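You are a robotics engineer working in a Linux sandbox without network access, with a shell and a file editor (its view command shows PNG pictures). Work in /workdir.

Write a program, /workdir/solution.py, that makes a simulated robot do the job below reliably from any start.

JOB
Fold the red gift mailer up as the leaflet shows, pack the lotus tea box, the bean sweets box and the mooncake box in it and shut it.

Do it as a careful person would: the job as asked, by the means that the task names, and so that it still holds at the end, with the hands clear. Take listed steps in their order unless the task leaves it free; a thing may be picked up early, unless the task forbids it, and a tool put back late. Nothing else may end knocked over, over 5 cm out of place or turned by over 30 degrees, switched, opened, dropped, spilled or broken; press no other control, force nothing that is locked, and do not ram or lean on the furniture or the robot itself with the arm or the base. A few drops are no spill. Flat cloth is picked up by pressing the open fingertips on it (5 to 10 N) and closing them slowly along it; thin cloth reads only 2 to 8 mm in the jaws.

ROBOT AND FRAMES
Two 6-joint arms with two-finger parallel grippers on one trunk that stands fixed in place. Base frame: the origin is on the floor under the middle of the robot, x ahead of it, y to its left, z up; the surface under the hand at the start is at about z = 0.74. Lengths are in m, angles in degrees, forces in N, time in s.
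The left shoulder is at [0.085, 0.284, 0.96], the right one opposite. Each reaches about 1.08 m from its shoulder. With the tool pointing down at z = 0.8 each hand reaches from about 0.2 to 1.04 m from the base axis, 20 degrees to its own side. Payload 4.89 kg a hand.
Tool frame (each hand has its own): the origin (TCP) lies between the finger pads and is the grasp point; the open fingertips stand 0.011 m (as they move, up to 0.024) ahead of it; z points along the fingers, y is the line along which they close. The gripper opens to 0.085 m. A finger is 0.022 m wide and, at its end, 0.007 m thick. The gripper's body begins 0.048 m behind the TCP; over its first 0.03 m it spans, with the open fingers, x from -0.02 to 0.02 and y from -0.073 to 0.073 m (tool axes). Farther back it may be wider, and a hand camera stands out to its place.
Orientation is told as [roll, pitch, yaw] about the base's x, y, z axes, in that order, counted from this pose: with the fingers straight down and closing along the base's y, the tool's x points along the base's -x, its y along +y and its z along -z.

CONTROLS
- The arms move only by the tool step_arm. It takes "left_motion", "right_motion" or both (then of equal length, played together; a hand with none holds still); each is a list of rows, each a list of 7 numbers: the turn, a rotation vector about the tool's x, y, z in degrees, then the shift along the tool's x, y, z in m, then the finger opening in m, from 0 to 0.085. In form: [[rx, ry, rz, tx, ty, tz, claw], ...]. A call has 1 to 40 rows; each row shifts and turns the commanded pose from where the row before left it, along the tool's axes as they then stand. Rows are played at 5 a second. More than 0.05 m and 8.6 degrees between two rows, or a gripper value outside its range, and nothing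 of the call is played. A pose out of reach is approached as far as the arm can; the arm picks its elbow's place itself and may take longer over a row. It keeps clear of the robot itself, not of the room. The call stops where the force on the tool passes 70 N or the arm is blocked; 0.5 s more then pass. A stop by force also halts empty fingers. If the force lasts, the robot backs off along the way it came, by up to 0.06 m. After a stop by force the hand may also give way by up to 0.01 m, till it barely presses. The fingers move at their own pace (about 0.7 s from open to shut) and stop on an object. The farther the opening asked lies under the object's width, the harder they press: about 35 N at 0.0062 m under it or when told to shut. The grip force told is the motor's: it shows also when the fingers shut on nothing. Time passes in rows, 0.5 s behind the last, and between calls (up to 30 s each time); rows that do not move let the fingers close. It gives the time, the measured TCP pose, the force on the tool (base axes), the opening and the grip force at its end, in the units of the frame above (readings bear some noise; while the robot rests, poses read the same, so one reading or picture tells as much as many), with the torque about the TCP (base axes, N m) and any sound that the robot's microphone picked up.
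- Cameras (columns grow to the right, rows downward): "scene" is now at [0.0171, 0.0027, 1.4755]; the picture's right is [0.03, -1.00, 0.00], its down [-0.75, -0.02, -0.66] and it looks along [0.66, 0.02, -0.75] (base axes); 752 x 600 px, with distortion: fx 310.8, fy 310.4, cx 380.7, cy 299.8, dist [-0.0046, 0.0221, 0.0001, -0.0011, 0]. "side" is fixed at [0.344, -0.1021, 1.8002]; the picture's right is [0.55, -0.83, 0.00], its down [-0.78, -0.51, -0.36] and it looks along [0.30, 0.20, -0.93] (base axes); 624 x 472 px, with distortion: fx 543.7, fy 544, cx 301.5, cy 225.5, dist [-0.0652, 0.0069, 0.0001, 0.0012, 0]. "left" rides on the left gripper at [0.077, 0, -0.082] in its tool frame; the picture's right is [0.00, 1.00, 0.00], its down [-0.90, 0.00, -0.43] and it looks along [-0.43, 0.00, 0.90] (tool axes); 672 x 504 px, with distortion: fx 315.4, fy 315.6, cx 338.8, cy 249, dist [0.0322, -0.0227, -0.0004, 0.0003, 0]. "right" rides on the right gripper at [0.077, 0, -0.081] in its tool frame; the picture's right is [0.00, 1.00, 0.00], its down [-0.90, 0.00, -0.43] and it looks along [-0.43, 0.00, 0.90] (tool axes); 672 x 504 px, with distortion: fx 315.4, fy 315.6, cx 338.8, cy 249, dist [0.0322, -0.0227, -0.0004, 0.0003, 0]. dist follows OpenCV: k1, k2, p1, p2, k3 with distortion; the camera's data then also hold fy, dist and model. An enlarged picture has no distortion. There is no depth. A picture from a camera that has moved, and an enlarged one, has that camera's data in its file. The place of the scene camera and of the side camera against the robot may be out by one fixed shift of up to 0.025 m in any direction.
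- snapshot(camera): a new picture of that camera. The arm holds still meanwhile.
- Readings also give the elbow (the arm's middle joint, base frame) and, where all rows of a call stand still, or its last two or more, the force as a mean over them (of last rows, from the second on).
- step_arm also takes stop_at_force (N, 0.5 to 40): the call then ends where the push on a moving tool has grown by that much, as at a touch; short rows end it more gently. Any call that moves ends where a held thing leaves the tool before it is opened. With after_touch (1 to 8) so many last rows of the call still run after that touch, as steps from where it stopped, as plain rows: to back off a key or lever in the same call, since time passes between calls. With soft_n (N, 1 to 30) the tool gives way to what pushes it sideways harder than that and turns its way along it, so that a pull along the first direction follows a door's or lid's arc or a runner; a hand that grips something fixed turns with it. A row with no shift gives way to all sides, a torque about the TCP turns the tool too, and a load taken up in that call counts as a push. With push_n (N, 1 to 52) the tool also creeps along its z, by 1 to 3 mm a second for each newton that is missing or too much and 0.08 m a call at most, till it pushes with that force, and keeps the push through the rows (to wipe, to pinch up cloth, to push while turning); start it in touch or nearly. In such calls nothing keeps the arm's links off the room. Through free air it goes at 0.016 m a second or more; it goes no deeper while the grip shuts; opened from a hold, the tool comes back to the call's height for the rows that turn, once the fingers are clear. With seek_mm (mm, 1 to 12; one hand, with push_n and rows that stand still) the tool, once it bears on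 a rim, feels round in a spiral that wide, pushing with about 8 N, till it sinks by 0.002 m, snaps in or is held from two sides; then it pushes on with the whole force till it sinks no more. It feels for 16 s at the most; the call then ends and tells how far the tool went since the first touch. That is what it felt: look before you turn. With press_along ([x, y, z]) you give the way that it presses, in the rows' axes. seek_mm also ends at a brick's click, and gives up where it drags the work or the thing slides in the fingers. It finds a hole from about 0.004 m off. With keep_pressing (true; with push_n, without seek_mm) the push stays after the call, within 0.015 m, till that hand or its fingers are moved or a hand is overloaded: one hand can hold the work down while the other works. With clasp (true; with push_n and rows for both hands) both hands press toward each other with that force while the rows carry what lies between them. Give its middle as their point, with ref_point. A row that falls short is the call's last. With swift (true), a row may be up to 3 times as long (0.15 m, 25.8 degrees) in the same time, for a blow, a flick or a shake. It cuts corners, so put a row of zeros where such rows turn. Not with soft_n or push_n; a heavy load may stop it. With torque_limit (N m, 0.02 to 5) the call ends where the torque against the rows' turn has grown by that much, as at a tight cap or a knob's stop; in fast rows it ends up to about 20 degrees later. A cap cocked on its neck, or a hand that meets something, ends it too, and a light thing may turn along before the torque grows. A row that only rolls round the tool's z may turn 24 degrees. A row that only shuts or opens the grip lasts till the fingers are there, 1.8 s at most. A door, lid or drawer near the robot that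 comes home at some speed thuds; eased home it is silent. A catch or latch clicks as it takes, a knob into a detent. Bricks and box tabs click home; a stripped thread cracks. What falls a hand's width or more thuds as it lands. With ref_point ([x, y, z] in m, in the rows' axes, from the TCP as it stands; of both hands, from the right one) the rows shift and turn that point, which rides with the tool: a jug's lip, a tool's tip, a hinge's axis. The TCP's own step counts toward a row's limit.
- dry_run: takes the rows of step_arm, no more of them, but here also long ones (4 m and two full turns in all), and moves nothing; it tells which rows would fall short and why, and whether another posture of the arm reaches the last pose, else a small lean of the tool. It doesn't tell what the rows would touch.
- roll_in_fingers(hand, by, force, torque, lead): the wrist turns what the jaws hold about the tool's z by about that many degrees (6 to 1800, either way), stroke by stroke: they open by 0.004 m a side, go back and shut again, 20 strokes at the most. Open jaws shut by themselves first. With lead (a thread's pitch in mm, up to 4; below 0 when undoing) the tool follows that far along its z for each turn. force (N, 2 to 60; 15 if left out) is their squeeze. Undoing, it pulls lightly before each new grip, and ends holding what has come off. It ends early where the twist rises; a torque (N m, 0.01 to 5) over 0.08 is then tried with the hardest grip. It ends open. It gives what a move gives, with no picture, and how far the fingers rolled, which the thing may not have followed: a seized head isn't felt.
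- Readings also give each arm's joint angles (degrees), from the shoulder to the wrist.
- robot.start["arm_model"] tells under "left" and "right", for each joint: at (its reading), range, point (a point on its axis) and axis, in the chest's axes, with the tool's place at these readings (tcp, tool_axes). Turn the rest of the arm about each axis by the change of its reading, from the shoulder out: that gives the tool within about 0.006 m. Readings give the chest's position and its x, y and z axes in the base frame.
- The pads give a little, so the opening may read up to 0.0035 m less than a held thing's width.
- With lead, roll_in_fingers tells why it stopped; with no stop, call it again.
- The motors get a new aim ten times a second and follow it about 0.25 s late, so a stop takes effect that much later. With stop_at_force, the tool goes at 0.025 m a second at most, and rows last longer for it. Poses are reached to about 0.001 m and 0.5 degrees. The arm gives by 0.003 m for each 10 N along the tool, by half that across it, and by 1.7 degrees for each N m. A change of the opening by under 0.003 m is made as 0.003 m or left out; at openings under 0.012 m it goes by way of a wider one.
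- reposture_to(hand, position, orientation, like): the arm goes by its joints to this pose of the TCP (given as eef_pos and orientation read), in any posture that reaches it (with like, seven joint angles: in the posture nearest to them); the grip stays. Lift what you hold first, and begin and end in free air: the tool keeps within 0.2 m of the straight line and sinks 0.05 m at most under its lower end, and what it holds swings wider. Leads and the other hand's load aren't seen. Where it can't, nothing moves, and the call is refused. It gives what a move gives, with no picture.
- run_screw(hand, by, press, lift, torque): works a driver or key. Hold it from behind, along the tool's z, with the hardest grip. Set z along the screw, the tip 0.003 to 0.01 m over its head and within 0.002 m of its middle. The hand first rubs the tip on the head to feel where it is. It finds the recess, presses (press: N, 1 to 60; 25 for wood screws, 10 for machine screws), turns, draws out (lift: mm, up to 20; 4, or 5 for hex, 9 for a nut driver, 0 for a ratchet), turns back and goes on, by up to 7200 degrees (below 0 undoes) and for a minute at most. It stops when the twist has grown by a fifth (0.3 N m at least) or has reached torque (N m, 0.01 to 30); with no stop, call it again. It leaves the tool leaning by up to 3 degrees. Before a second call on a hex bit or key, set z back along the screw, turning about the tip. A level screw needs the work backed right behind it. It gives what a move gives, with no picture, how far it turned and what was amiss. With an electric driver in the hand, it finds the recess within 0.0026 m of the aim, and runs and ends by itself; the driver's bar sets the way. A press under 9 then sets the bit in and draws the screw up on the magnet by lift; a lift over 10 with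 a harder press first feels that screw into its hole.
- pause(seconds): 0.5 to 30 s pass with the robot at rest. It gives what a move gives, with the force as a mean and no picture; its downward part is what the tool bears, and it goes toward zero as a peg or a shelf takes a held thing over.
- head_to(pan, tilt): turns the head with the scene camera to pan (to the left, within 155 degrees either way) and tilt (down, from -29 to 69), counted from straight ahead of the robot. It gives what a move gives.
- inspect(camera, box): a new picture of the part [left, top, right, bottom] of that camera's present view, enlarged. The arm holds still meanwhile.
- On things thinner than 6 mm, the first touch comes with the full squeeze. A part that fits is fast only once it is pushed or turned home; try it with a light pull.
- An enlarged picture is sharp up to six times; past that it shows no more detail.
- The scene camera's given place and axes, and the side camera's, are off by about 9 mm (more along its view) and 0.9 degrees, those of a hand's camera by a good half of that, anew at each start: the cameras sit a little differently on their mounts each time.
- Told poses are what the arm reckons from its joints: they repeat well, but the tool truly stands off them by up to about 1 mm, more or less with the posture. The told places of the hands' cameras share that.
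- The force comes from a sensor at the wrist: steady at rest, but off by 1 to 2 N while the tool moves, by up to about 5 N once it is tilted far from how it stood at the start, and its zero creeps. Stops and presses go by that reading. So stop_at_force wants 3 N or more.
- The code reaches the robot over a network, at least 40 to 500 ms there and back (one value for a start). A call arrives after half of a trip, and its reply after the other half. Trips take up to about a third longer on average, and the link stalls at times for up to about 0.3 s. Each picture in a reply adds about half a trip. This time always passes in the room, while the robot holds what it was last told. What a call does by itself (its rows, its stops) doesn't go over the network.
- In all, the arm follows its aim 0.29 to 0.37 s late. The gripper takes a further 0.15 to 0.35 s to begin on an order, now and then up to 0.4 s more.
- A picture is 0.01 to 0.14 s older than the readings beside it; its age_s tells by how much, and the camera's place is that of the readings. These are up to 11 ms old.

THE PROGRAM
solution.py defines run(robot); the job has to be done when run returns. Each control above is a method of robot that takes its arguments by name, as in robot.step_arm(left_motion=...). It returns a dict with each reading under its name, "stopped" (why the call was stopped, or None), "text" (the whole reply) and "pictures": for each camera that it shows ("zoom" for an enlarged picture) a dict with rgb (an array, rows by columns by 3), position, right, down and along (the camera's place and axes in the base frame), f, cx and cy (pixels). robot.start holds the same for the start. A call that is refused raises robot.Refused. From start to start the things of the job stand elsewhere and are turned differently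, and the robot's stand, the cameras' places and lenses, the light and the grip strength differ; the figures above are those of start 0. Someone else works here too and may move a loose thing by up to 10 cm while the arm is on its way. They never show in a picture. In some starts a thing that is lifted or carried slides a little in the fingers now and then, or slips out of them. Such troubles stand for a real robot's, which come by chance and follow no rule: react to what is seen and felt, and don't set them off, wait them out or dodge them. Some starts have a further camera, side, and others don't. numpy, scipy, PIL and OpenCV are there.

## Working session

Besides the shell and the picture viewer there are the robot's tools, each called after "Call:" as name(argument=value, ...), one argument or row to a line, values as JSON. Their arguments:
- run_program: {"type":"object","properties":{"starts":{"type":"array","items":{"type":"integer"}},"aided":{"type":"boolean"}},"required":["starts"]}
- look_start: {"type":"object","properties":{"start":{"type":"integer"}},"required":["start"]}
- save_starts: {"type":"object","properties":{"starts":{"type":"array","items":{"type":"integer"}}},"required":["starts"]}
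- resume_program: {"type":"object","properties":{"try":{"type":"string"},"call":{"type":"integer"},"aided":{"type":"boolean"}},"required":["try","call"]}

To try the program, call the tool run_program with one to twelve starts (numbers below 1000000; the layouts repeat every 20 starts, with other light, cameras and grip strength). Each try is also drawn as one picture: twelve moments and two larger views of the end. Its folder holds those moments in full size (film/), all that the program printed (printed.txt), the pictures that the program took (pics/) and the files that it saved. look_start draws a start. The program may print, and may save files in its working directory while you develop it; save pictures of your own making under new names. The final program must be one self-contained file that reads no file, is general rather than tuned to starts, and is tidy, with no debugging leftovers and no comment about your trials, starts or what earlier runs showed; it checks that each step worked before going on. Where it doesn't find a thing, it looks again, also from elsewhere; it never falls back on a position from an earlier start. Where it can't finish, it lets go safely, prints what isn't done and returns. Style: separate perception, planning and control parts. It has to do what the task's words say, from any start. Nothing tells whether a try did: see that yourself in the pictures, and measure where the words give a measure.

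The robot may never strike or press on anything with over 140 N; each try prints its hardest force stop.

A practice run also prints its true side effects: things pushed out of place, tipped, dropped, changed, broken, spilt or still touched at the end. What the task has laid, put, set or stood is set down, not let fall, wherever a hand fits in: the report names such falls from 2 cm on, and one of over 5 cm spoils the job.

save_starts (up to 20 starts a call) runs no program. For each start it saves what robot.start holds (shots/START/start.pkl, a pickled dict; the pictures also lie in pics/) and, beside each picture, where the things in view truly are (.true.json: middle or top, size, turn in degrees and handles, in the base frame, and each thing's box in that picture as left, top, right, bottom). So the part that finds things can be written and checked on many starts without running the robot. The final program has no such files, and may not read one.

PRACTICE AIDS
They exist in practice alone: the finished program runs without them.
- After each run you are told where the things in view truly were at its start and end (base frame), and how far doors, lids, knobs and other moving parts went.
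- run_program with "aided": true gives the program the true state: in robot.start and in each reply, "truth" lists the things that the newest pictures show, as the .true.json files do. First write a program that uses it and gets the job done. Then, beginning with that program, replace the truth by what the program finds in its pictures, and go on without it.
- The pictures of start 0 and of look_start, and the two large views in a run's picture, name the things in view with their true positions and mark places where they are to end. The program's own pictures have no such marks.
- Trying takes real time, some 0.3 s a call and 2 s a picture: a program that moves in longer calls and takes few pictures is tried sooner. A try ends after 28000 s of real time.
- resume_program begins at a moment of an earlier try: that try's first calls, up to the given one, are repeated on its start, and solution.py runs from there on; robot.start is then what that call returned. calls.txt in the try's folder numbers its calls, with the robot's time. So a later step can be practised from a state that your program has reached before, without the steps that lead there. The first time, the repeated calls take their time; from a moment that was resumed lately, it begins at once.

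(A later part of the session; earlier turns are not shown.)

Call:
run_program(
  starts=[132,133,134,135,136,137,138,139,140,141,142,143],
)

```text
start 132: the program ran to its end; ended at 732 s after 357 calls; force stops 0; side effects: none; picture: runs/047_start132/film.png
truly, at the start (base frame, m): red gift mailer middle [0.658, -0.091, 0.741], turned -73.0 degrees; lotus tea box middle [0.686, -0.439, 0.75], turned -148.0 degrees; red gift mailer inside top [0.662, -0.09, 0.743], turned -73.0 degrees; bean sweets box middle [0.82, 0.185, 0.749], turned -111.0 degrees; mooncake box middle [0.626, 0.294, 0.751], turned -142.0 degrees; red gift mailer left inner wall middle [0.6, 0.094, 0.741], turned to 0.0 degrees (shut 90.0, open 0.0); red gift mailer left wall top middle [0.61, 0.062, 0.741], turned to 0.0 degrees (shut 90.0, open 0.0); red gift mailer right front ear middle [0.609, -0.227, 0.741], turned to -0.0 degrees (shut 90.0, open 0.0); red gift mailer left outer wall middle [0.621, 0.028, 0.741], turned to -0.0 degrees (shut 90.0, open 0.0); red gift mailer left back ear middle [0.707, 0.044, 0.741], turned to 0.0 degrees (shut 90.0, open 0.0); red gift mailer left front ear middle [0.541, -0.007, 0.741], turned to -0.0 degrees (shut 90.0, open 0.0); red gift mailer right inner wall middle [0.715, -0.277, 0.741], turned to 0.0 degrees (shut 90.0, open 0.0); red gift mailer right wall top middle [0.705, -0.244, 0.741], turned to 0.0 degrees (shut 90.0, open 0.0); red gift mailer right outer wall middle [0.695, -0.211, 0.741], turned to -0.0 degrees (shut 90.0, open 0.0); red gift mailer front wall middle [0.574, -0.117, 0.741], turned to 0.0 degrees (shut 90.0, open 0.0); red gift mailer left lid wing middle [0.794, 0.061, 0.741], turned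 to 0.0 degrees (shut 90.0, open 0.0)
truly, at the end (base frame, m): red gift mailer middle [0.575, 0.0, 0.741], turned -88.0 degrees; lotus tea box middle [0.578, -0.048, 0.753], turned -89.0 degrees; red gift mailer inside top [0.579, 0.0, 0.743], turned -88.0 degrees; bean sweets box middle [0.577, 0.051, 0.752], turned -87.0 degrees; mooncake box middle [0.578, 0.002, 0.754], turned -88.0 degrees; red gift mailer right wall top middle [0.578, -0.09, 0.805], turned to 83.4 degrees (shut 90.0, open 0.0); red gift mailer left wall top middle [0.572, 0.09, 0.805], turned to 83.0 degrees (shut 90.0, open 0.0); red gift mailer right front ear middle [0.546, -0.091, 0.772], turned to 89.5 degrees (shut 90.0, open 0.0); red gift mailer left front ear middle [0.54, 0.089, 0.772], turned to 89.5 degrees (shut 90.0, open 0.0); red gift mailer right outer wall middle [0.578, -0.093, 0.773], turned to 89.6 degrees (shut 90.0, open 0.0); red gift mailer left outer wall middle [0.572, 0.094, 0.773], turned to 89.6 degrees (shut 90.0, open 0.0); red gift mailer right lid wing middle [0.579, -0.082, 0.779], turned to 89.2 degrees (shut 90.0, open 0.0); red gift mailer right inner wall middle [0.578, -0.086, 0.774], turned to 95.9 degrees (shut 90.0, open 0.0); red gift mailer left lid wing middle [0.574, 0.082, 0.779], turned to 89.4 degrees (shut 90.0, open 0.0); red gift mailer left inner wall middle [0.572, 0.087, 0.774], turned to 96.3 degrees (shut 90.0, open 0.0); red gift mailer left back ear middle [0.603, 0.091, 0.771], turned to 89.5 degrees (shut 90.0, open 0.0)
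truly, parts that move: red gift mailer left inner wall turns from 90 (shut) to 0 (open) degrees: 0 at the start, 0 to 99.8 on the way, 96.3 at the end; red gift mailer left wall top turns from 90 (shut) to 0 (open) degrees: 0 at the start, 0 to 99.3 on the way, 83 at the end; red gift mailer right front ear turns from 90 (shut) to 0 (open) degrees: -0 at the start, -5.1 to 151.4 on the way, 89.5 at the end; red gift mailer left outer wall turns from 90 (shut) to 0 (open) degrees: -0 at the start, -0 to 90.4 on the way, 89.6 at the end; red gift mailer left back ear turns from 90 (shut) to 0 (open) degrees: 0 at the start, -3.4 to 142.3 on the way, 89.5 at the end; red gift mailer left front ear turns from 90 (shut) to 0 (open) degrees: -0 at the start, -5.1 to 148 on the way, 89.5 at the end; red gift mailer right inner wall turns from 90 (shut) to 0 (open) degrees: 0 at the start, 0 to 107.6 on the way, 95.9 at the end; red gift mailer right wall top turns from 90 (shut) to 0 (open) degrees: 0 at the start, 0 to 99.3 on the way, 83.4 at the end
The mailer is folded, packed and shut.

start 133: the program ran to its end; ended at 797 s after 358 calls; force stops 0; side effects: none; picture: runs/047_start133/film.png
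truly, at the start (base frame, m): red gift mailer middle [0.569, -0.084, 0.741], turned -55.0 degrees; lotus tea box middle [0.563, -0.375, 0.75], turned 67.0 degrees; red gift mailer inside top [0.573, -0.082, 0.743], turned -55.0 degrees; bean sweets box middle [0.635, 0.251, 0.749], turned -69.0 degrees; mooncake box middle [0.49, 0.248, 0.751], turned 4.0 degrees; red gift mailer left lid wing middle [0.652, 0.102, 0.741], turned to 0.0 degrees (shut 90.0, open 0.0); red gift mailer right front ear middle [0.565, -0.228, 0.741], turned to -0.0 degrees (shut 90.0, open 0.0); red gift mailer right wall top middle [0.661, -0.215, 0.741], turned to 0.0 degrees (shut 90.0, open 0.0); red gift mailer right inner wall middle [0.681, -0.243, 0.741], turned to 0.0 degrees (shut 90.0, open 0.0); red gift mailer left back ear middle [0.574, 0.059, 0.741], turned to 0.0 degrees (shut 90.0, open 0.0); red gift mailer right outer wall middle [0.641, -0.187, 0.741], turned to -0.0 degrees (shut 90.0, open 0.0); red gift mailer tuck flap middle [0.78, 0.063, 0.741], turned to -0.0 degrees (shut 90.0, open 0.0); red gift mailer lid middle [0.712, 0.016, 0.741], turned to -0.0 degrees (shut 90.0, open 0.0); red gift mailer front wall middle [0.498, -0.135, 0.741], turned to 0.0 degrees (shut 90.0, open 0.0); red gift mailer right back ear middle [0.706, -0.129, 0.741], turned to 0.0 degrees (shut 90.0, open 0.0); red gift mailer left inner wall middle [0.458, 0.074, 0.741], turned to 0.0 degrees (shut 90.0, open 0.0)
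truly, at the end (base frame, m): red gift mailer middle [0.584, -0.007, 0.741], turned -94.0 degrees; lotus tea box middle [0.583, -0.056, 0.753], turned 84.0 degrees; red gift mailer inside top [0.588, -0.007, 0.743], turned -94.0 degrees; bean sweets box middle [0.59, 0.045, 0.752], turned -93.0 degrees; mooncake box middle [0.586, -0.004, 0.754], turned -6.0 degrees; red gift mailer right wall top middle [0.578, -0.097, 0.805], turned to 82.4 degrees (shut 90.0, open 0.0); red gift mailer left wall top middle [0.59, 0.083, 0.805], turned to 82.0 degrees (shut 90.0, open 0.0); red gift mailer left front ear middle [0.558, 0.085, 0.772], turned to 89.5 degrees (shut 90.0, open 0.0); red gift mailer right front ear middle [0.546, -0.095, 0.772], turned to 89.5 degrees (shut 90.0, open 0.0); red gift mailer right outer wall middle [0.577, -0.1, 0.773], turned to 89.6 degrees (shut 90.0, open 0.0); red gift mailer right lid wing middle [0.579, -0.089, 0.779], turned to 90.4 degrees (shut 90.0, open 0.0); red gift mailer right inner wall middle [0.578, -0.093, 0.774], turned to 96.9 degrees (shut 90.0, open 0.0); red gift mailer left outer wall middle [0.59, 0.086, 0.773], turned to 89.6 degrees (shut 90.0, open 0.0); red gift mailer left lid wing middle [0.59, 0.075, 0.779], turned to 90.2 degrees (shut 90.0, open 0.0); red gift mailer left inner wall middle [0.589, 0.079, 0.774], turned to 97.3 degrees (shut 90.0, open 0.0); red gift mailer right back ear middle [0.608, -0.099, 0.771], turned to 89.5 degrees (shut 90.0, open 0.0)
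truly, parts that move: red gift mailer left lid wing turns from 90 (shut) to 0 (open) degrees: 0 at the start, 0 to 154.3 on the way, 90.2 at the end; red gift mailer right front ear turns from 90 (shut) to 0 (open) degrees: -0 at the start, -4.2 to 148.2 on the way, 89.5 at the end; red gift mailer right wall top turns from 90 (shut) to 0 (open) degrees: 0 at the start, 0 to 99.2 on the way, 82.4 at the end; red gift mailer right inner wall turns from 90 (shut) to 0 (open) degrees: 0 at the start, 0 to 108.9 on the way, 96.9 at the end; red gift mailer left back ear turns from 90 (shut) to 0 (open) degrees: 0 at the start, -3.1 to 142.2 on the way, 89.5 at the end; red gift mailer right outer wall turns from 90 (shut) to 0 (open) degrees: -0 at the start, -0 to 90.4 on the way, 89.6 at the end; red gift mailer tuck flap turns from 90 (shut) to 0 (open) degrees: -0 at the start, -0 to 117.7 on the way, 88.2 at the end; red gift mailer lid turns from 90 (shut) to 0 (open) degrees: -0 at the start, -2.1 to 91.4 on the way, 91.4 at the end
The mailer is folded, packed and shut.

start 134: the program ran to its end; ended at 770 s after 361 calls; force stops 0; side effects: none; picture: runs/047_start134/film.png
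truly, at the start (base frame, m): red gift mailer middle [0.574, -0.089, 0.741], turned -63.0 degrees; lotus tea box middle [0.577, -0.427, 0.75], turned -126.0 degrees; red gift mailer inside top [0.577, -0.087, 0.743], turned -63.0 degrees; bean sweets box middle [0.584, 0.165, 0.749], turned -10.0 degrees; mooncake box middle [0.582, 0.36, 0.751], turned -95.0 degrees; red gift mailer right inner wall middle [0.663, -0.261, 0.741], turned to 0.0 degrees (shut 90.0, open 0.0); red gift mailer right wall top middle [0.648, -0.231, 0.741], turned to 0.0 degrees (shut 90.0, open 0.0); red gift mailer right front ear middle [0.55, -0.231, 0.741], turned to -0.0 degrees (shut 90.0, open 0.0); red gift mailer left lid wing middle [0.681, 0.085, 0.741], turned to 0.0 degrees (shut 90.0, open 0.0); red gift mailer right outer wall middle [0.631, -0.2, 0.741], turned to -0.0 degrees (shut 90.0, open 0.0); red gift mailer left back ear middle [0.598, 0.053, 0.741], turned to 0.0 degrees (shut 90.0, open 0.0); red gift mailer left inner wall middle [0.485, 0.083, 0.741], turned to 0.0 degrees (shut 90.0, open 0.0); red gift mailer left wall top middle [0.5, 0.053, 0.741], turned to 0.0 degrees (shut 90.0, open 0.0); red gift mailer left outer wall middle [0.516, 0.022, 0.741], turned to -0.0 degrees (shut 90.0, open 0.0); red gift mailer right back ear middle [0.704, -0.151, 0.742], turned to 0.0 degrees (shut 90.0, open 0.0); red gift mailer lid middle [0.729, -0.009, 0.741], turned to -0.0 degrees (shut 90.0, open 0.0)
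truly, at the end (base frame, m): red gift mailer middle [0.592, -0.003, 0.741], turned -91.0 degrees; lotus tea box middle [0.592, -0.053, 0.753], turned -92.0 degrees; red gift mailer inside top [0.596, -0.003, 0.743], turned -91.0 degrees; bean sweets box middle [0.595, 0.048, 0.752], turned 90.0 degrees; mooncake box middle [0.594, -0.002, 0.754], turned -93.0 degrees; red gift mailer right wall top middle [0.59, -0.093, 0.805], turned to 83.9 degrees (shut 90.0, open 0.0); red gift mailer left wall top middle [0.593, 0.088, 0.805], turned to 81.3 degrees (shut 90.0, open 0.0); red gift mailer right front ear middle [0.558, -0.092, 0.772], turned to 89.5 degrees (shut 90.0, open 0.0); red gift mailer left front ear middle [0.561, 0.088, 0.772], turned to 89.5 degrees (shut 90.0, open 0.0); red gift mailer right outer wall middle [0.59, -0.096, 0.773], turned to 89.6 degrees (shut 90.0, open 0.0); red gift mailer right lid wing middle [0.591, -0.085, 0.779], turned to 89.1 degrees (shut 90.0, open 0.0); red gift mailer left outer wall middle [0.593, 0.091, 0.773], turned to 89.6 degrees (shut 90.0, open 0.0); red gift mailer right inner wall middle [0.59, -0.089, 0.774], turned to 95.4 degrees (shut 90.0, open 0.0); red gift mailer left lid wing middle [0.594, 0.08, 0.779], turned to 89.7 degrees (shut 90.0, open 0.0); red gift mailer left inner wall middle [0.593, 0.084, 0.775], turned to 98.0 degrees (shut 90.0, open 0.0); red gift mailer right back ear middle [0.621, -0.093, 0.771], turned to 89.5 degrees (shut 90.0, open 0.0)
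truly, parts that move: red gift mailer right inner wall turns from 90 (shut) to 0 (open) degrees: 0 at the start, 0 to 108.6 on the way, 95.4 at the end; red gift mailer right wall top turns from 90 (shut) to 0 (open) degrees: 0 at the start, 0 to 99.2 on the way, 83.9 at the end; red gift mailer right front ear turns from 90 (shut) to 0 (open) degrees: -0 at the start, -5.2 to 146.1 on the way, 89.5 at the end; red gift mailer left lid wing turns from 90 (shut) to 0 (open) degrees: 0 at the start, 0 to 154.1 on the way, 89.7 at the end; red gift mailer right outer wall turns from 90 (shut) to 0 (open) degrees: -0 at the start, -0 to 90.4 on the way, 89.6 at the end; red gift mailer left back ear turns from 90 (shut) to 0 (open) degrees: 0 at the start, -3 to 142.7 on the way, 89.5 at the end; red gift mailer left inner wall turns from 90 (shut) to 0 (open) degrees: 0 at the start, 0 to 108.3 on the way, 98 at the end; red gift mailer left wall top turns from 90 (shut) to 0 (open) degrees: 0 at the start, 0 to 98.9 on the way, 81.3 at the end
The bean sweets box slipped out of the fingers.
The mailer is folded, packed and shut.

start 135: the program ran to its end; ended at 732 s after 380 calls; force stops 0; side effects: none; picture: runs/047_start135/film.png
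truly, at the start (base frame, m): red gift mailer middle [0.702, -0.042, 0.741], turned 100.0 degrees; lotus tea box middle [0.464, -0.282, 0.75], turned -117.0 degrees; red gift mailer inside top [0.698, -0.042, 0.743], turned 100.0 degrees; bean sweets box middle [0.724, 0.348, 0.749], turned -156.0 degrees; mooncake box middle [0.445, 0.34, 0.751], turned 159.0 degrees; red gift mailer right inner wall middle [0.667, 0.149, 0.741], turned to 0.0 degrees (shut 90.0, open 0.0); red gift mailer right wall top middle [0.673, 0.115, 0.741], turned to 0.0 degrees (shut 90.0, open 0.0); red gift mailer left lid wing middle [0.549, -0.177, 0.741], turned to 0.0 degrees (shut 90.0, open 0.0); red gift mailer right outer wall middle [0.679, 0.081, 0.741], turned to -0.0 degrees (shut 90.0, open 0.0); red gift mailer left back ear middle [0.637, -0.17, 0.741], turned to 0.0 degrees (shut 90.0, open 0.0); red gift mailer right front ear middle [0.766, 0.087, 0.741], turned to -0.0 degrees (shut 90.0, open 0.0); red gift mailer tuck flap middle [0.449, -0.088, 0.741], turned to -0.0 degrees (shut 90.0, open 0.0); red gift mailer lid middle [0.53, -0.073, 0.741], turned to -0.0 degrees (shut 90.0, open 0.0); red gift mailer right back ear middle [0.596, 0.056, 0.741], turned to 0.0 degrees (shut 90.0, open 0.0); red gift mailer back wall middle [0.615, -0.058, 0.741], turned to -0.0 degrees (shut 90.0, open 0.0); red gift mailer left wall top middle [0.73, -0.199, 0.741], turned to 0.0 degrees (shut 90.0, open 0.0)
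truly, at the end (base frame, m): red gift mailer middle [0.584, -0.002, 0.741], turned -91.0 degrees; lotus tea box middle [0.585, -0.05, 0.753], turned -92.0 degrees; red gift mailer inside top [0.588, -0.002, 0.743], turned -91.0 degrees; bean sweets box middle [0.589, 0.05, 0.752], turned -90.0 degrees; mooncake box middle [0.588, 0.002, 0.754], turned 179.0 degrees; red gift mailer right wall top middle [0.582, -0.092, 0.805], turned to 82.3 degrees (shut 90.0, open 0.0); red gift mailer left wall top middle [0.585, 0.088, 0.805], turned to 84.1 degrees (shut 90.0, open 0.0); red gift mailer left front ear middle [0.554, 0.089, 0.772], turned to 89.5 degrees (shut 90.0, open 0.0); red gift mailer right front ear middle [0.55, -0.091, 0.772], turned to 89.5 degrees (shut 90.0, open 0.0); red gift mailer right outer wall middle [0.582, -0.095, 0.773], turned to 89.6 degrees (shut 90.0, open 0.0); red gift mailer left outer wall middle [0.585, 0.092, 0.773], turned to 89.6 degrees (shut 90.0, open 0.0); red gift mailer right lid wing middle [0.583, -0.084, 0.779], turned to 89.3 degrees (shut 90.0, open 0.0); red gift mailer left lid wing middle [0.586, 0.081, 0.779], turned to 89.2 degrees (shut 90.0, open 0.0); red gift mailer right inner wall middle [0.582, -0.088, 0.774], turned to 97.0 degrees (shut 90.0, open 0.0); red gift mailer left inner wall middle [0.585, 0.085, 0.774], turned to 95.3 degrees (shut 90.0, open 0.0); red gift mailer right back ear middle [0.613, -0.092, 0.771], turned to 89.5 degrees (shut 90.0, open 0.0)
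truly, parts that move: red gift mailer right inner wall turns from 90 (shut) to 0 (open) degrees: 0 at the start, 0 to 103.1 on the way, 97 at the end; red gift mailer right wall top turns from 90 (shut) to 0 (open) degrees: 0 at the start, 0 to 99.1 on the way, 82.3 at the end; red gift mailer left lid wing turns from 90 (shut) to 0 (open) degrees: 0 at the start, 0 to 153.6 on the way, 89.2 at the end; red gift mailer right outer wall turns from 90 (shut) to 0 (open) degrees: -0 at the start, -0 to 90.4 on the way, 89.6 at the end; red gift mailer left back ear turns from 90 (shut) to 0 (open) degrees: 0 at the start, -2.9 to 143.7 on the way, 89.5 at the end; red gift mailer right front ear turns from 90 (shut) to 0 (open) degrees: -0 at the start, -4.8 to 146.2 on the way, 89.5 at the end; red gift mailer tuck flap turns from 90 (shut) to 0 (open) degrees: -0 at the start, -0 to 115.8 on the way, 88.1 at the end; red gift mailer lid turns from 90 (shut) to 0 (open) degrees: -0 at the start, -1.8 to 91.5 on the way, 91.5 at the end
The mailer is folded, packed and shut.

start 136: the program ran to its end; ended at 739 s after 375 calls; force stops 0; side effects: none; picture: runs/047_start136/film.png
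truly, at the start (base frame, m): red gift mailer middle [0.59, 0.0, 0.741], turned -51.0 degrees; lotus tea box middle [0.588, -0.321, 0.75], turned 54.0 degrees; red gift mailer inside top [0.593, 0.002, 0.743], turned -51.0 degrees; bean sweets box middle [0.598, 0.266, 0.749], turned -168.0 degrees; mooncake box middle [0.47, 0.311, 0.751], turned -141.0 degrees; red gift mailer right inner wall middle [0.712, -0.151, 0.741], turned to 0.0 degrees (shut 90.0, open 0.0); red gift mailer right wall top middle [0.69, -0.125, 0.741], turned to 0.0 degrees (shut 90.0, open 0.0); red gift mailer right outer wall middle [0.668, -0.098, 0.741], turned to -0.0 degrees (shut 90.0, open 0.0); red gift mailer right front ear middle [0.595, -0.144, 0.741], turned to -0.0 degrees (shut 90.0, open 0.0); red gift mailer right back ear middle [0.729, -0.035, 0.741], turned to 0.0 degrees (shut 90.0, open 0.0); red gift mailer left lid wing middle [0.66, 0.191, 0.741], turned to 0.0 degrees (shut 90.0, open 0.0); red gift mailer front wall middle [0.522, -0.055, 0.741], turned to 0.0 degrees (shut 90.0, open 0.0); red gift mailer left back ear middle [0.585, 0.143, 0.741], turned to 0.0 degrees (shut 90.0, open 0.0); red gift mailer right lid wing middle [0.792, 0.028, 0.741], turned to 0.0 degrees (shut 90.0, open 0.0); red gift mailer back wall middle [0.658, 0.055, 0.741], turned to -0.0 degrees (shut 90.0, open 0.0); mailer leaflet middle [0.989, -0.045, 0.873], turned -84.0 degrees
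truly, at the end (base frame, m): red gift mailer middle [0.582, -0.002, 0.741], turned -91.0 degrees; lotus tea box middle [0.583, -0.051, 0.753], turned 87.0 degrees; red gift mailer inside top [0.586, -0.002, 0.743], turned -91.0 degrees; bean sweets box middle [0.587, 0.049, 0.752], turned -90.0 degrees; mooncake box middle [0.585, 0.0, 0.754], turned -92.0 degrees; red gift mailer right wall top middle [0.58, -0.092, 0.805], turned to 84.2 degrees (shut 90.0, open 0.0); red gift mailer left wall top middle [0.585, 0.088, 0.805], turned to 82.2 degrees (shut 90.0, open 0.0); red gift mailer left front ear middle [0.553, 0.089, 0.772], turned to 89.5 degrees (shut 90.0, open 0.0); red gift mailer right front ear middle [0.549, -0.092, 0.772], turned to 89.5 degrees (shut 90.0, open 0.0); red gift mailer right outer wall middle [0.58, -0.096, 0.773], turned to 89.6 degrees (shut 90.0, open 0.0); red gift mailer left outer wall middle [0.585, 0.091, 0.773], turned to 89.6 degrees (shut 90.0, open 0.0); red gift mailer right lid wing middle [0.582, -0.084, 0.779], turned to 90.2 degrees (shut 90.0, open 0.0); red gift mailer left lid wing middle [0.586, 0.08, 0.779], turned to 89.1 degrees (shut 90.0, open 0.0); red gift mailer right inner wall middle [0.58, -0.089, 0.774], turned to 95.2 degrees (shut 90.0, open 0.0); red gift mailer left inner wall middle [0.585, 0.084, 0.774], turned to 97.1 degrees (shut 90.0, open 0.0); red gift mailer right back ear middle [0.611, -0.093, 0.771], turned to 89.5 degrees (shut 90.0, open 0.0)
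truly, parts that move: red gift mailer right inner wall turns from 90 (shut) to 0 (open) degrees: 0 at the start, 0 to 108.5 on the way, 95.2 at the end; red gift mailer right wall top turns from 90 (shut) to 0 (open) degrees: 0 at the start, 0 to 99.3 on the way, 84.2 at the end; red gift mailer right outer wall turns from 90 (shut) to 0 (open) degrees: -0 at the start, -0 to 90.4 on the way, 89.6 at the end; red gift mailer right front ear turns from 90 (shut) to 0 (open) degrees: -0 at the start, -3.3 to 149.9 on the way, 89.5 at the end; red gift mailer right back ear turns from 90 (shut) to 0 (open) degrees: 0 at the start, -1.2 to 142.1 on the way, 89.5 at the end; red gift mailer left lid wing turns from 90 (shut) to 0 (open) degrees: 0 at the start, 0 to 156.9 on the way, 89.1 at the end; red gift mailer front wall turns from 90 (shut) to 0 (open) degrees: 0 at the start, -4.2 to 136.3 on the way, 89.4 at the end; red gift mailer left back ear turns from 90 (shut) to 0 (open) degrees: 0 at the start, -3.2 to 142.4 on the way, 89.5 at the end
The mailer is folded, packed and shut.

start 137: the program ran to its end; ended at 689 s after 332 calls; force stops 0; side effects: none; picture: runs/047_start137/film.png
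truly, at the start (base frame, m): red gift mailer middle [0.665, 0.188, 0.741], turned -124.0 degrees; lotus tea box middle [0.826, -0.344, 0.75], turned -17.0 degrees; red gift mailer inside top [0.668, 0.186, 0.743], turned -124.0 degrees; bean sweets box middle [0.883, 0.422, 0.749], turned 4.0 degrees; mooncake box middle [0.906, 0.323, 0.751], turned 142.0 degrees; red gift mailer right inner wall middle [0.556, 0.027, 0.741], turned to 0.0 degrees (shut 90.0, open 0.0); red gift mailer right wall top middle [0.575, 0.056, 0.741], turned to 0.0 degrees (shut 90.0, open 0.0); red gift mailer right outer wall middle [0.595, 0.085, 0.741], turned to -0.0 degrees (shut 90.0, open 0.0); red gift mailer right back ear middle [0.672, 0.044, 0.741], turned to 0.0 degrees (shut 90.0, open 0.0); red gift mailer left front ear middle [0.657, 0.332, 0.741], turned to -0.0 degrees (shut 90.0, open 0.0); red gift mailer right front ear middle [0.529, 0.141, 0.741], turned to -0.0 degrees (shut 90.0, open 0.0); red gift mailer right lid wing middle [0.751, 0.003, 0.741], turned to 0.0 degrees (shut 90.0, open 0.0); red gift mailer left wall top middle [0.754, 0.321, 0.741], turned to 0.0 degrees (shut 90.0, open 0.0); red gift mailer left outer wall middle [0.735, 0.292, 0.741], turned to -0.0 degrees (shut 90.0, open 0.0); red gift mailer left inner wall middle [0.773, 0.349, 0.741], turned to 0.0 degrees (shut 90.0, open 0.0); red gift mailer front wall middle [0.592, 0.237, 0.741], turned to 0.0 degrees (shut 90.0, open 0.0)
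truly, at the end (base frame, m): red gift mailer middle [0.606, 0.001, 0.741], turned -88.0 degrees; lotus tea box middle [0.61, -0.049, 0.753], turned -89.0 degrees; bean sweets box middle [0.608, 0.051, 0.752], turned 93.0 degrees; mooncake box middle [0.611, 0.002, 0.754], turned -178.0 degrees; red gift mailer left wall top middle [0.603, 0.091, 0.805], turned to 83.0 degrees (shut 90.0, open 0.0); red gift mailer right wall top middle [0.609, -0.089, 0.805], turned to 83.4 degrees (shut 90.0, open 0.0); red gift mailer right front ear middle [0.577, -0.09, 0.772], turned to 89.5 degrees (shut 90.0, open 0.0); red gift mailer left front ear middle [0.571, 0.09, 0.772], turned to 89.5 degrees (shut 90.0, open 0.0); red gift mailer left outer wall middle [0.603, 0.094, 0.773], turned to 89.6 degrees (shut 90.0, open 0.0); red gift mailer right outer wall middle [0.609, -0.093, 0.773], turned to 89.6 degrees (shut 90.0, open 0.0); red gift mailer left lid wing middle [0.604, 0.083, 0.779], turned to 89.9 degrees (shut 90.0, open 0.0); red gift mailer right lid wing middle [0.61, -0.082, 0.779], turned to 89.1 degrees (shut 90.0, open 0.0); red gift mailer left inner wall middle [0.603, 0.087, 0.774], turned to 96.3 degrees (shut 90.0, open 0.0); red gift mailer right inner wall middle [0.609, -0.086, 0.774], turned to 95.9 degrees (shut 90.0, open 0.0); red gift mailer left back ear middle [0.634, 0.092, 0.771], turned to 89.5 degrees (shut 90.0, open 0.0); red gift mailer right back ear middle [0.64, -0.088, 0.771], turned to 89.5 degrees (shut 90.0, open 0.0)
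truly, parts that move: red gift mailer right inner wall turns from 90 (shut) to 0 (open) degrees: 0 at the start, 0 to 107.1 on the way, 95.9 at the end; red gift mailer right wall top turns from 90 (shut) to 0 (open) degrees: 0 at the start, 0 to 99.2 on the way, 83.4 at the end; red gift mailer right outer wall turns from 90 (shut) to 0 (open) degrees: -0 at the start, -0 to 90.4 on the way, 89.6 at the end; red gift mailer right back ear turns from 90 (shut) to 0 (open) degrees: 0 at the start, -1.2 to 140.8 on the way, 89.5 at the end; red gift mailer left front ear turns from 90 (shut) to 0 (open) degrees: -0 at the start, -3.9 to 149.7 on the way, 89.5 at the end; red gift mailer right front ear turns from 90 (shut) to 0 (open) degrees: -0 at the start, -3.9 to 150.4 on the way, 89.5 at the end; red gift mailer right lid wing turns from 90 (shut) to 0 (open) degrees: 0 at the start, -0.3 to 151.7 on the way, 89.1 at the end; red gift mailer left wall top turns from 90 (shut) to 0 (open) degrees: 0 at the start, 0 to 99 on the way, 83 at the end
The mailer is folded, packed and shut.

start 138: the program ran to its end; ended at 702 s after 364 calls; force stops 0; side effects: none; picture: runs/047_start138/film.png
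truly, at the start (base frame, m): red gift mailer middle [0.619, -0.025, 0.741], turned -83.0 degrees; lotus tea box middle [0.548, -0.388, 0.75], turned -63.0 degrees; red gift mailer inside top [0.623, -0.025, 0.743], turned -83.0 degrees; bean sweets box middle [0.614, 0.307, 0.749], turned -77.0 degrees; mooncake box middle [0.768, 0.234, 0.751], turned -139.0 degrees; red gift mailer right front ear middle [0.547, -0.149, 0.741], turned to -0.0 degrees (shut 90.0, open 0.0); red gift mailer right outer wall middle [0.634, -0.149, 0.741], turned to -0.0 degrees (shut 90.0, open 0.0); red gift mailer right wall top middle [0.638, -0.184, 0.741], turned to 0.0 degrees (shut 90.0, open 0.0); red gift mailer right inner wall middle [0.642, -0.218, 0.741], turned to 0.0 degrees (shut 90.0, open 0.0); red gift mailer front wall middle [0.532, -0.035, 0.741], turned to 0.0 degrees (shut 90.0, open 0.0); red gift mailer right back ear middle [0.719, -0.129, 0.741], turned to 0.0 degrees (shut 90.0, open 0.0); red gift mailer left inner wall middle [0.597, 0.168, 0.741], turned to 0.0 degrees (shut 90.0, open 0.0); red gift mailer back wall middle [0.707, -0.015, 0.741], turned to -0.0 degrees (shut 90.0, open 0.0); red gift mailer left wall top middle [0.601, 0.134, 0.741], turned to 0.0 degrees (shut 90.0, open 0.0); red gift mailer left front ear middle [0.52, 0.079, 0.741], turned to -0.0 degrees (shut 90.0, open 0.0); red gift mailer left outer wall middle [0.605, 0.099, 0.741], turned to -0.0 degrees (shut 90.0, open 0.0)
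truly, at the end (base frame, m): red gift mailer middle [0.586, -0.003, 0.741], turned -91.0 degrees; lotus tea box middle [0.589, -0.052, 0.753], turned -92.0 degrees; red gift mailer inside top [0.59, -0.003, 0.743], turned -91.0 degrees; bean sweets box middle [0.59, 0.048, 0.752], turned -90.0 degrees; mooncake box middle [0.588, -0.001, 0.754], turned -91.0 degrees; red gift mailer right wall top middle [0.585, -0.093, 0.805], turned to 82.1 degrees (shut 90.0, open 0.0); red gift mailer left wall top middle [0.587, 0.087, 0.805], turned to 82.0 degrees (shut 90.0, open 0.0); red gift mailer right front ear middle [0.553, -0.093, 0.772], turned to 89.5 degrees (shut 90.0, open 0.0); red gift mailer left front ear middle [0.555, 0.087, 0.772], turned to 89.5 degrees (shut 90.0, open 0.0); red gift mailer right outer wall middle [0.585, -0.097, 0.773], turned to 89.6 degrees (shut 90.0, open 0.0); red gift mailer left outer wall middle [0.587, 0.09, 0.773], turned to 89.6 degrees (shut 90.0, open 0.0); red gift mailer right lid wing middle [0.586, -0.086, 0.779], turned to 89.1 degrees (shut 90.0, open 0.0); red gift mailer left lid wing middle [0.588, 0.079, 0.779], turned to 90.1 degrees (shut 90.0, open 0.0); red gift mailer right inner wall middle [0.585, -0.09, 0.774], turned to 97.2 degrees (shut 90.0, open 0.0); red gift mailer left inner wall middle [0.587, 0.083, 0.774], turned to 97.3 degrees (shut 90.0, open 0.0); red gift mailer right back ear middle [0.616, -0.094, 0.771], turned to 89.5 degrees (shut 90.0, open 0.0)
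truly, parts that move: red gift mailer right front ear turns from 90 (shut) to 0 (open) degrees: -0 at the start, -5.3 to 147.2 on the way, 89.5 at the end; red gift mailer right outer wall turns from 90 (shut) to 0 (open) degrees: -0 at the start, -0 to 90.4 on the way, 89.6 at the end; red gift mailer right wall top turns from 90 (shut) to 0 (open) degrees: 0 at the start, 0 to 98.8 on the way, 82.1 at the end; red gift mailer right inner wall turns from 90 (shut) to 0 (open) degrees: 0 at the start, 0 to 109.6 on the way, 97.2 at the end; red gift mailer front wall turns from 90 (shut) to 0 (open) degrees: 0 at the start, -4.3 to 137.5 on the way, 89.4 at the end; red gift mailer right back ear turns from 90 (shut) to 0 (open) degrees: 0 at the start, -1.2 to 143.2 on the way, 89.5 at the end; red gift mailer left inner wall turns from 90 (shut) to 0 (open) degrees: 0 at the start, 0 to 107.9 on the way, 97.3 at the end; red gift mailer back wall turns from 90 (shut) to 0 (open) degrees: -0 at the start, -0 to 91.2 on the way, 91 at the end
The mailer is folded, packed and shut.

start 139: the program ran to its end; ended at 722 s after 381 calls; force stops 0; side effects: none; picture: runs/047_start139/film.png
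truly, at the start (base frame, m): red gift mailer middle [0.808, 0.047, 0.741], turned 73.0 degrees; lotus tea box middle [0.656, -0.356, 0.75], turned -36.0 degrees; red gift mailer inside top [0.804, 0.048, 0.743], turned 73.0 degrees; bean sweets box middle [0.692, 0.514, 0.749], turned -92.0 degrees; mooncake box middle [0.757, 0.387, 0.751], turned -66.0 degrees; red gift mailer left lid wing middle [0.609, -0.001, 0.741], turned to 0.0 degrees (shut 90.0, open 0.0); red gift mailer left back ear middle [0.691, -0.037, 0.741], turned to 0.0 degrees (shut 90.0, open 0.0); red gift mailer left inner wall middle [0.75, -0.138, 0.741], turned to 0.0 degrees (shut 90.0, open 0.0); red gift mailer left wall top middle [0.76, -0.105, 0.741], turned to 0.0 degrees (shut 90.0, open 0.0); red gift mailer right lid wing middle [0.672, 0.2, 0.741], turned to 0.0 degrees (shut 90.0, open 0.0); red gift mailer left outer wall middle [0.77, -0.072, 0.741], turned to -0.0 degrees (shut 90.0, open 0.0); red gift mailer lid middle [0.641, 0.099, 0.741], turned to -0.0 degrees (shut 90.0, open 0.0); red gift mailer tuck flap middle [0.562, 0.124, 0.741], turned to -0.0 degrees (shut 90.0, open 0.0); red gift mailer right back ear middle [0.759, 0.183, 0.741], turned to 0.0 degrees (shut 90.0, open 0.0); red gift mailer back wall middle [0.724, 0.074, 0.741], turned to -0.0 degrees (shut 90.0, open 0.0); red gift mailer right inner wall middle [0.866, 0.233, 0.741], turned to 0.0 degrees (shut 90.0, open 0.0)
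truly, at the end (base frame, m): red gift mailer middle [0.579, 0.0, 0.741], turned -89.0 degrees; lotus tea box middle [0.582, -0.05, 0.753], turned -90.0 degrees; red gift mailer inside top [0.583, 0.0, 0.743], turned -89.0 degrees; bean sweets box middle [0.582, 0.051, 0.752], turned -88.0 degrees; mooncake box middle [0.583, 0.002, 0.754], turned -89.0 degrees; red gift mailer right wall top middle [0.58, -0.09, 0.805], turned to 83.3 degrees (shut 90.0, open 0.0); red gift mailer left wall top middle [0.579, 0.09, 0.805], turned to 81.7 degrees (shut 90.0, open 0.0); red gift mailer right front ear middle [0.549, -0.09, 0.772], turned to 89.5 degrees (shut 90.0, open 0.0); red gift mailer left front ear middle [0.547, 0.09, 0.772], turned to 89.5 degrees (shut 90.0, open 0.0); red gift mailer right outer wall middle [0.58, -0.093, 0.773], turned to 89.6 degrees (shut 90.0, open 0.0); red gift mailer left outer wall middle [0.579, 0.094, 0.773], turned to 89.6 degrees (shut 90.0, open 0.0); red gift mailer right lid wing middle [0.581, -0.082, 0.779], turned to 89.7 degrees (shut 90.0, open 0.0); red gift mailer left lid wing middle [0.58, 0.082, 0.779], turned to 89.9 degrees (shut 90.0, open 0.0); red gift mailer right inner wall middle [0.58, -0.086, 0.774], turned to 96.0 degrees (shut 90.0, open 0.0); red gift mailer left inner wall middle [0.579, 0.087, 0.774], turned to 97.5 degrees (shut 90.0, open 0.0); red gift mailer right back ear middle [0.611, -0.09, 0.771], turned to 89.5 degrees (shut 90.0, open 0.0)
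truly, parts that move: red gift mailer left lid wing turns from 90 (shut) to 0 (open) degrees: 0 at the start, 0 to 154.8 on the way, 89.9 at the end; red gift mailer left back ear turns from 90 (shut) to 0 (open) degrees: 0 at the start, -3.3 to 142.1 on the way, 89.5 at the end; red gift mailer left inner wall turns from 90 (shut) to 0 (open) degrees: 0 at the start, 0 to 109.4 on the way, 97.5 at the end; red gift mailer left wall top turns from 90 (shut) to 0 (open) degrees: 0 at the start, 0 to 99.3 on the way, 81.7 at the end; red gift mailer right lid wing turns from 90 (shut) to 0 (open) degrees: 0 at the start, -0.3 to 154.5 on the way, 89.7 at the end; red gift mailer left outer wall turns from 90 (shut) to 0 (open) degrees: -0 at the start, -0 to 90.4 on the way, 89.6 at the end; red gift mailer lid turns from 90 (shut) to 0 (open) degrees: -0 at the start, -2.2 to 91.4 on the way, 91.4 at the end; red gift mailer tuck flap turns from 90 (shut) to 0 (open) degrees: -0 at the start, -0 to 113.5 on the way, 88.2 at the end
The mailer is folded, packed and shut.

start 140: the program ran to its end; ended at 821 s after 375 calls; force stops 0; side effects: none; picture: runs/047_start140/film.png
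truly, at the start (base frame, m): red gift mailer middle [0.658, -0.042, 0.741], turned -13.0 degrees; lotus tea box middle [0.617, -0.332, 0.75], turned 144.0 degrees; red gift mailer inside top [0.659, -0.038, 0.743], turned -13.0 degrees; bean sweets box middle [0.698, 0.323, 0.749], turned 160.0 degrees; mooncake box middle [0.701, 0.418, 0.751], turned -164.0 degrees; red gift mailer left lid wing middle [0.596, 0.152, 0.741], turned to 0.0 degrees (shut 90.0, open 0.0); red gift mailer left front ear middle [0.526, -0.1, 0.741], turned to -0.0 degrees (shut 90.0, open 0.0); red gift mailer left back ear middle [0.566, 0.069, 0.741], turned to 0.0 degrees (shut 90.0, open 0.0); red gift mailer front wall middle [0.638, -0.128, 0.741], turned to 0.0 degrees (shut 90.0, open 0.0); red gift mailer left outer wall middle [0.536, -0.013, 0.741], turned to -0.0 degrees (shut 90.0, open 0.0); red gift mailer left wall top middle [0.503, -0.005, 0.741], turned to -0.0 degrees (shut 90.0, open 0.0); red gift mailer left inner wall middle [0.469, 0.003, 0.741], turned to -0.0 degrees (shut 90.0, open 0.0); red gift mailer lid middle [0.699, 0.127, 0.741], turned to -0.0 degrees (shut 90.0, open 0.0); red gift mailer tuck flap middle [0.718, 0.208, 0.741], turned to -0.0 degrees (shut 90.0, open 0.0); red gift mailer back wall middle [0.679, 0.043, 0.741], turned to -0.0 degrees (shut 90.0, open 0.0); red gift mailer right front ear middle [0.75, -0.153, 0.741], turned to -0.0 degrees (shut 90.0, open 0.0)
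truly, at the end (base frame, m): red gift mailer middle [0.58, -0.002, 0.741], turned -93.0 degrees; lotus tea box middle [0.578, -0.052, 0.753], turned 86.0 degrees; red gift mailer inside top [0.584, -0.003, 0.743], turned -93.0 degrees; bean sweets box middle [0.584, 0.047, 0.752], turned 88.0 degrees; mooncake box middle [0.582, -0.001, 0.754], turned 174.0 degrees; red gift mailer right wall top middle [0.575, -0.092, 0.805], turned to 82.9 degrees (shut 90.0, open 0.0); red gift mailer left wall top middle [0.584, 0.088, 0.805], turned to 82.8 degrees (shut 90.0, open 0.0); red gift mailer left front ear middle [0.552, 0.089, 0.772], turned to 89.5 degrees (shut 90.0, open 0.0); red gift mailer right front ear middle [0.543, -0.091, 0.772], turned to 89.5 degrees (shut 90.0, open 0.0); red gift mailer right outer wall middle [0.575, -0.096, 0.773], turned to 89.6 degrees (shut 90.0, open 0.0); red gift mailer left outer wall middle [0.584, 0.091, 0.773], turned to 89.6 degrees (shut 90.0, open 0.0); red gift mailer right lid wing middle [0.577, -0.084, 0.779], turned to 89.7 degrees (shut 90.0, open 0.0); red gift mailer left lid wing middle [0.585, 0.079, 0.779], turned to 90.1 degrees (shut 90.0, open 0.0); red gift mailer right inner wall middle [0.575, -0.089, 0.774], turned to 96.4 degrees (shut 90.0, open 0.0); red gift mailer left inner wall middle [0.584, 0.084, 0.774], turned to 96.5 degrees (shut 90.0, open 0.0); red gift mailer right back ear middle [0.606, -0.094, 0.771], turned to 89.5 degrees (shut 90.0, open 0.0)
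truly, parts that move: red gift mailer left lid wing turns from 90 (shut) to 0 (open) degrees: 0 at the start, 0 to 154.5 on the way, 90.1 at the end; red gift mailer left front ear turns from 90 (shut) to 0 (open) degrees: -0 at the start, -5.1 to 149.2 on the way, 89.5 at the end; red gift mailer left back ear turns from 90 (shut) to 0 (open) degrees: 0 at the start, -3 to 143.8 on the way, 89.5 at the end; red gift mailer front wall turns from 90 (shut) to 0 (open) degrees: 0 at the start, -4.3 to 137.3 on the way, 89.4 at the end; red gift mailer left outer wall turns from 90 (shut) to 0 (open) degrees: -0 at the start, -0.1 to 90.4 on the way, 89.6 at the end; red gift mailer left wall top turns from 90 (shut) to 0 (open) degrees: -0 at the start, -0 to 99.1 on the way, 82.8 at the end; red gift mailer left inner wall turns from 90 (shut) to 0 (open) degrees: -0 at the start, -0 to 102.1 on the way, 96.5 at the end; red gift mailer lid turns from 90 (shut) to 0 (open) degrees: -0 at the start, -1.7 to 91.5 on the way, 91.4 at the end
The mailer is folded, packed and shut.

start 141: the program ran to its end; ended at 806 s after 370 calls; force stops 0; side effects: none; picture: runs/047_start141/film.png
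truly, at the start (base frame, m): red gift mailer middle [0.471, -0.034, 0.741], turned -67.0 degrees; lotus tea box middle [0.718, -0.232, 0.75], turned -153.0 degrees; red gift mailer inside top [0.474, -0.032, 0.743], turned -67.0 degrees; bean sweets box middle [0.497, 0.312, 0.749], turned 143.0 degrees; mooncake box middle [0.651, 0.267, 0.751], turned 137.0 degrees; red gift mailer left lid wing middle [0.591, 0.131, 0.741], turned to 0.0 degrees (shut 90.0, open 0.0); red gift mailer right inner wall middle [0.545, -0.213, 0.741], turned to 0.0 degrees (shut 90.0, open 0.0); red gift mailer right back ear middle [0.595, -0.106, 0.741], turned to 0.0 degrees (shut 90.0, open 0.0); red gift mailer right wall top middle [0.532, -0.181, 0.741], turned to 0.0 degrees (shut 90.0, open 0.0); red gift mailer right outer wall middle [0.519, -0.149, 0.741], turned to -0.0 degrees (shut 90.0, open 0.0); red gift mailer right lid wing middle [0.673, -0.063, 0.741], turned to 0.0 degrees (shut 90.0, open 0.0); red gift mailer tuck flap middle [0.708, 0.066, 0.741], turned to -0.0 degrees (shut 90.0, open 0.0); red gift mailer left back ear middle [0.506, 0.106, 0.741], turned to 0.0 degrees (shut 90.0, open 0.0); red gift mailer lid middle [0.632, 0.034, 0.741], turned to -0.0 degrees (shut 90.0, open 0.0); red gift mailer right front ear middle [0.435, -0.173, 0.741], turned to -0.0 degrees (shut 90.0, open 0.0); red gift mailer back wall middle [0.552, 0.0, 0.741], turned to -0.0 degrees (shut 90.0, open 0.0)
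truly, at the end (base frame, m): red gift mailer middle [0.585, 0.0, 0.741], turned -87.0 degrees; lotus tea box middle [0.589, -0.047, 0.753], turned -88.0 degrees; red gift mailer inside top [0.589, 0.001, 0.743], turned -87.0 degrees; bean sweets box middle [0.586, 0.051, 0.752], turned 94.0 degrees; mooncake box middle [0.588, 0.003, 0.754], turned -177.0 degrees; red gift mailer left wall top middle [0.581, 0.091, 0.805], turned to 84.2 degrees (shut 90.0, open 0.0); red gift mailer right wall top middle [0.589, -0.09, 0.805], turned to 84.7 degrees (shut 90.0, open 0.0); red gift mailer right front ear middle [0.558, -0.091, 0.772], turned to 89.5 degrees (shut 90.0, open 0.0); red gift mailer left front ear middle [0.549, 0.089, 0.772], turned to 89.5 degrees (shut 90.0, open 0.0); red gift mailer left outer wall middle [0.581, 0.094, 0.773], turned to 89.6 degrees (shut 90.0, open 0.0); red gift mailer left lid wing middle [0.582, 0.082, 0.779], turned to 90.0 degrees (shut 90.0, open 0.0); red gift mailer right outer wall middle [0.589, -0.093, 0.773], turned to 89.6 degrees (shut 90.0, open 0.0); red gift mailer left inner wall middle [0.581, 0.087, 0.774], turned to 95.1 degrees (shut 90.0, open 0.0); red gift mailer right lid wing middle [0.59, -0.082, 0.779], turned to 89.5 degrees (shut 90.0, open 0.0); red gift mailer right inner wall middle [0.589, -0.086, 0.774], turned to 94.6 degrees (shut 90.0, open 0.0); red gift mailer left back ear middle [0.612, 0.092, 0.771], turned to 89.5 degrees (shut 90.0, open 0.0)
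truly, parts that move: red gift mailer left lid wing turns from 90 (shut) to 0 (open) degrees: 0 at the start, 0 to 154.3 on the way, 90 at the end; red gift mailer right inner wall turns from 90 (shut) to 0 (open) degrees: 0 at the start, 0 to 108.4 on the way, 94.6 at the end; red gift mailer right back ear turns from 90 (shut) to 0 (open) degrees: 0 at the start, -1.2 to 142.3 on the way, 89.5 at the end; red gift mailer right wall top turns from 90 (shut) to 0 (open) degrees: 0 at the start, 0 to 99.6 on the way, 84.7 at the end; red gift mailer right outer wall turns from 90 (shut) to 0 (open) degrees: -0 at the start, -0 to 90.4 on the way, 89.6 at the end; red gift mailer right lid wing turns from 90 (shut) to 0 (open) degrees: 0 at the start, -0.4 to 153.3 on the way, 89.5 at the end; red gift mailer tuck flap turns from 90 (shut) to 0 (open) degrees: -0 at the start, -0 to 113.9 on the way, 88.2 at the end; red gift mailer left back ear turns from 90 (shut) to 0 (open) degrees: 0 at the start, -3 to 141.4 on the way, 89.5 at the end
The mailer is folded, packed and shut.

start 142: the program crashed; ended at 718 s after 364 calls; force stops 0; side effects: none; picture: runs/047_start142/film.png
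truly, at the start (base frame, m): red gift mailer middle [0.616, -0.014, 0.741], turned 84.0 degrees; lotus tea box middle [0.826, -0.178, 0.75], turned 124.0 degrees; red gift mailer inside top [0.612, -0.013, 0.743], turned 84.0 degrees; bean sweets box middle [0.734, 0.243, 0.749], turned -141.0 degrees; mooncake box middle [0.527, 0.276, 0.751], turned 87.0 degrees; red gift mailer left inner wall middle [0.597, -0.207, 0.741], turned to 0.0 degrees (shut 90.0, open 0.0); red gift mailer left front ear middle [0.691, -0.137, 0.741], turned to -0.0 degrees (shut 90.0, open 0.0); red gift mailer left wall top middle [0.6, -0.173, 0.741], turned to 0.0 degrees (shut 90.0, open 0.0); red gift mailer left outer wall middle [0.604, -0.138, 0.741], turned to -0.0 degrees (shut 90.0, open 0.0); red gift mailer right inner wall middle [0.636, 0.18, 0.741], turned to 0.0 degrees (shut 90.0, open 0.0); red gift mailer right wall top middle [0.632, 0.145, 0.741], turned to 0.0 degrees (shut 90.0, open 0.0); red gift mailer right outer wall middle [0.629, 0.111, 0.741], turned to -0.0 degrees (shut 90.0, open 0.0); red gift mailer right back ear middle [0.542, 0.109, 0.741], turned to 0.0 degrees (shut 90.0, open 0.0); red gift mailer left back ear middle [0.519, -0.119, 0.741], turned to 0.0 degrees (shut 90.0, open 0.0); red gift mailer front wall middle [0.704, -0.022, 0.741], turned to 0.0 degrees (shut 90.0, open 0.0); red gift mailer right lid wing middle [0.453, 0.109, 0.741], turned to 0.0 degrees (shut 90.0, open 0.0)
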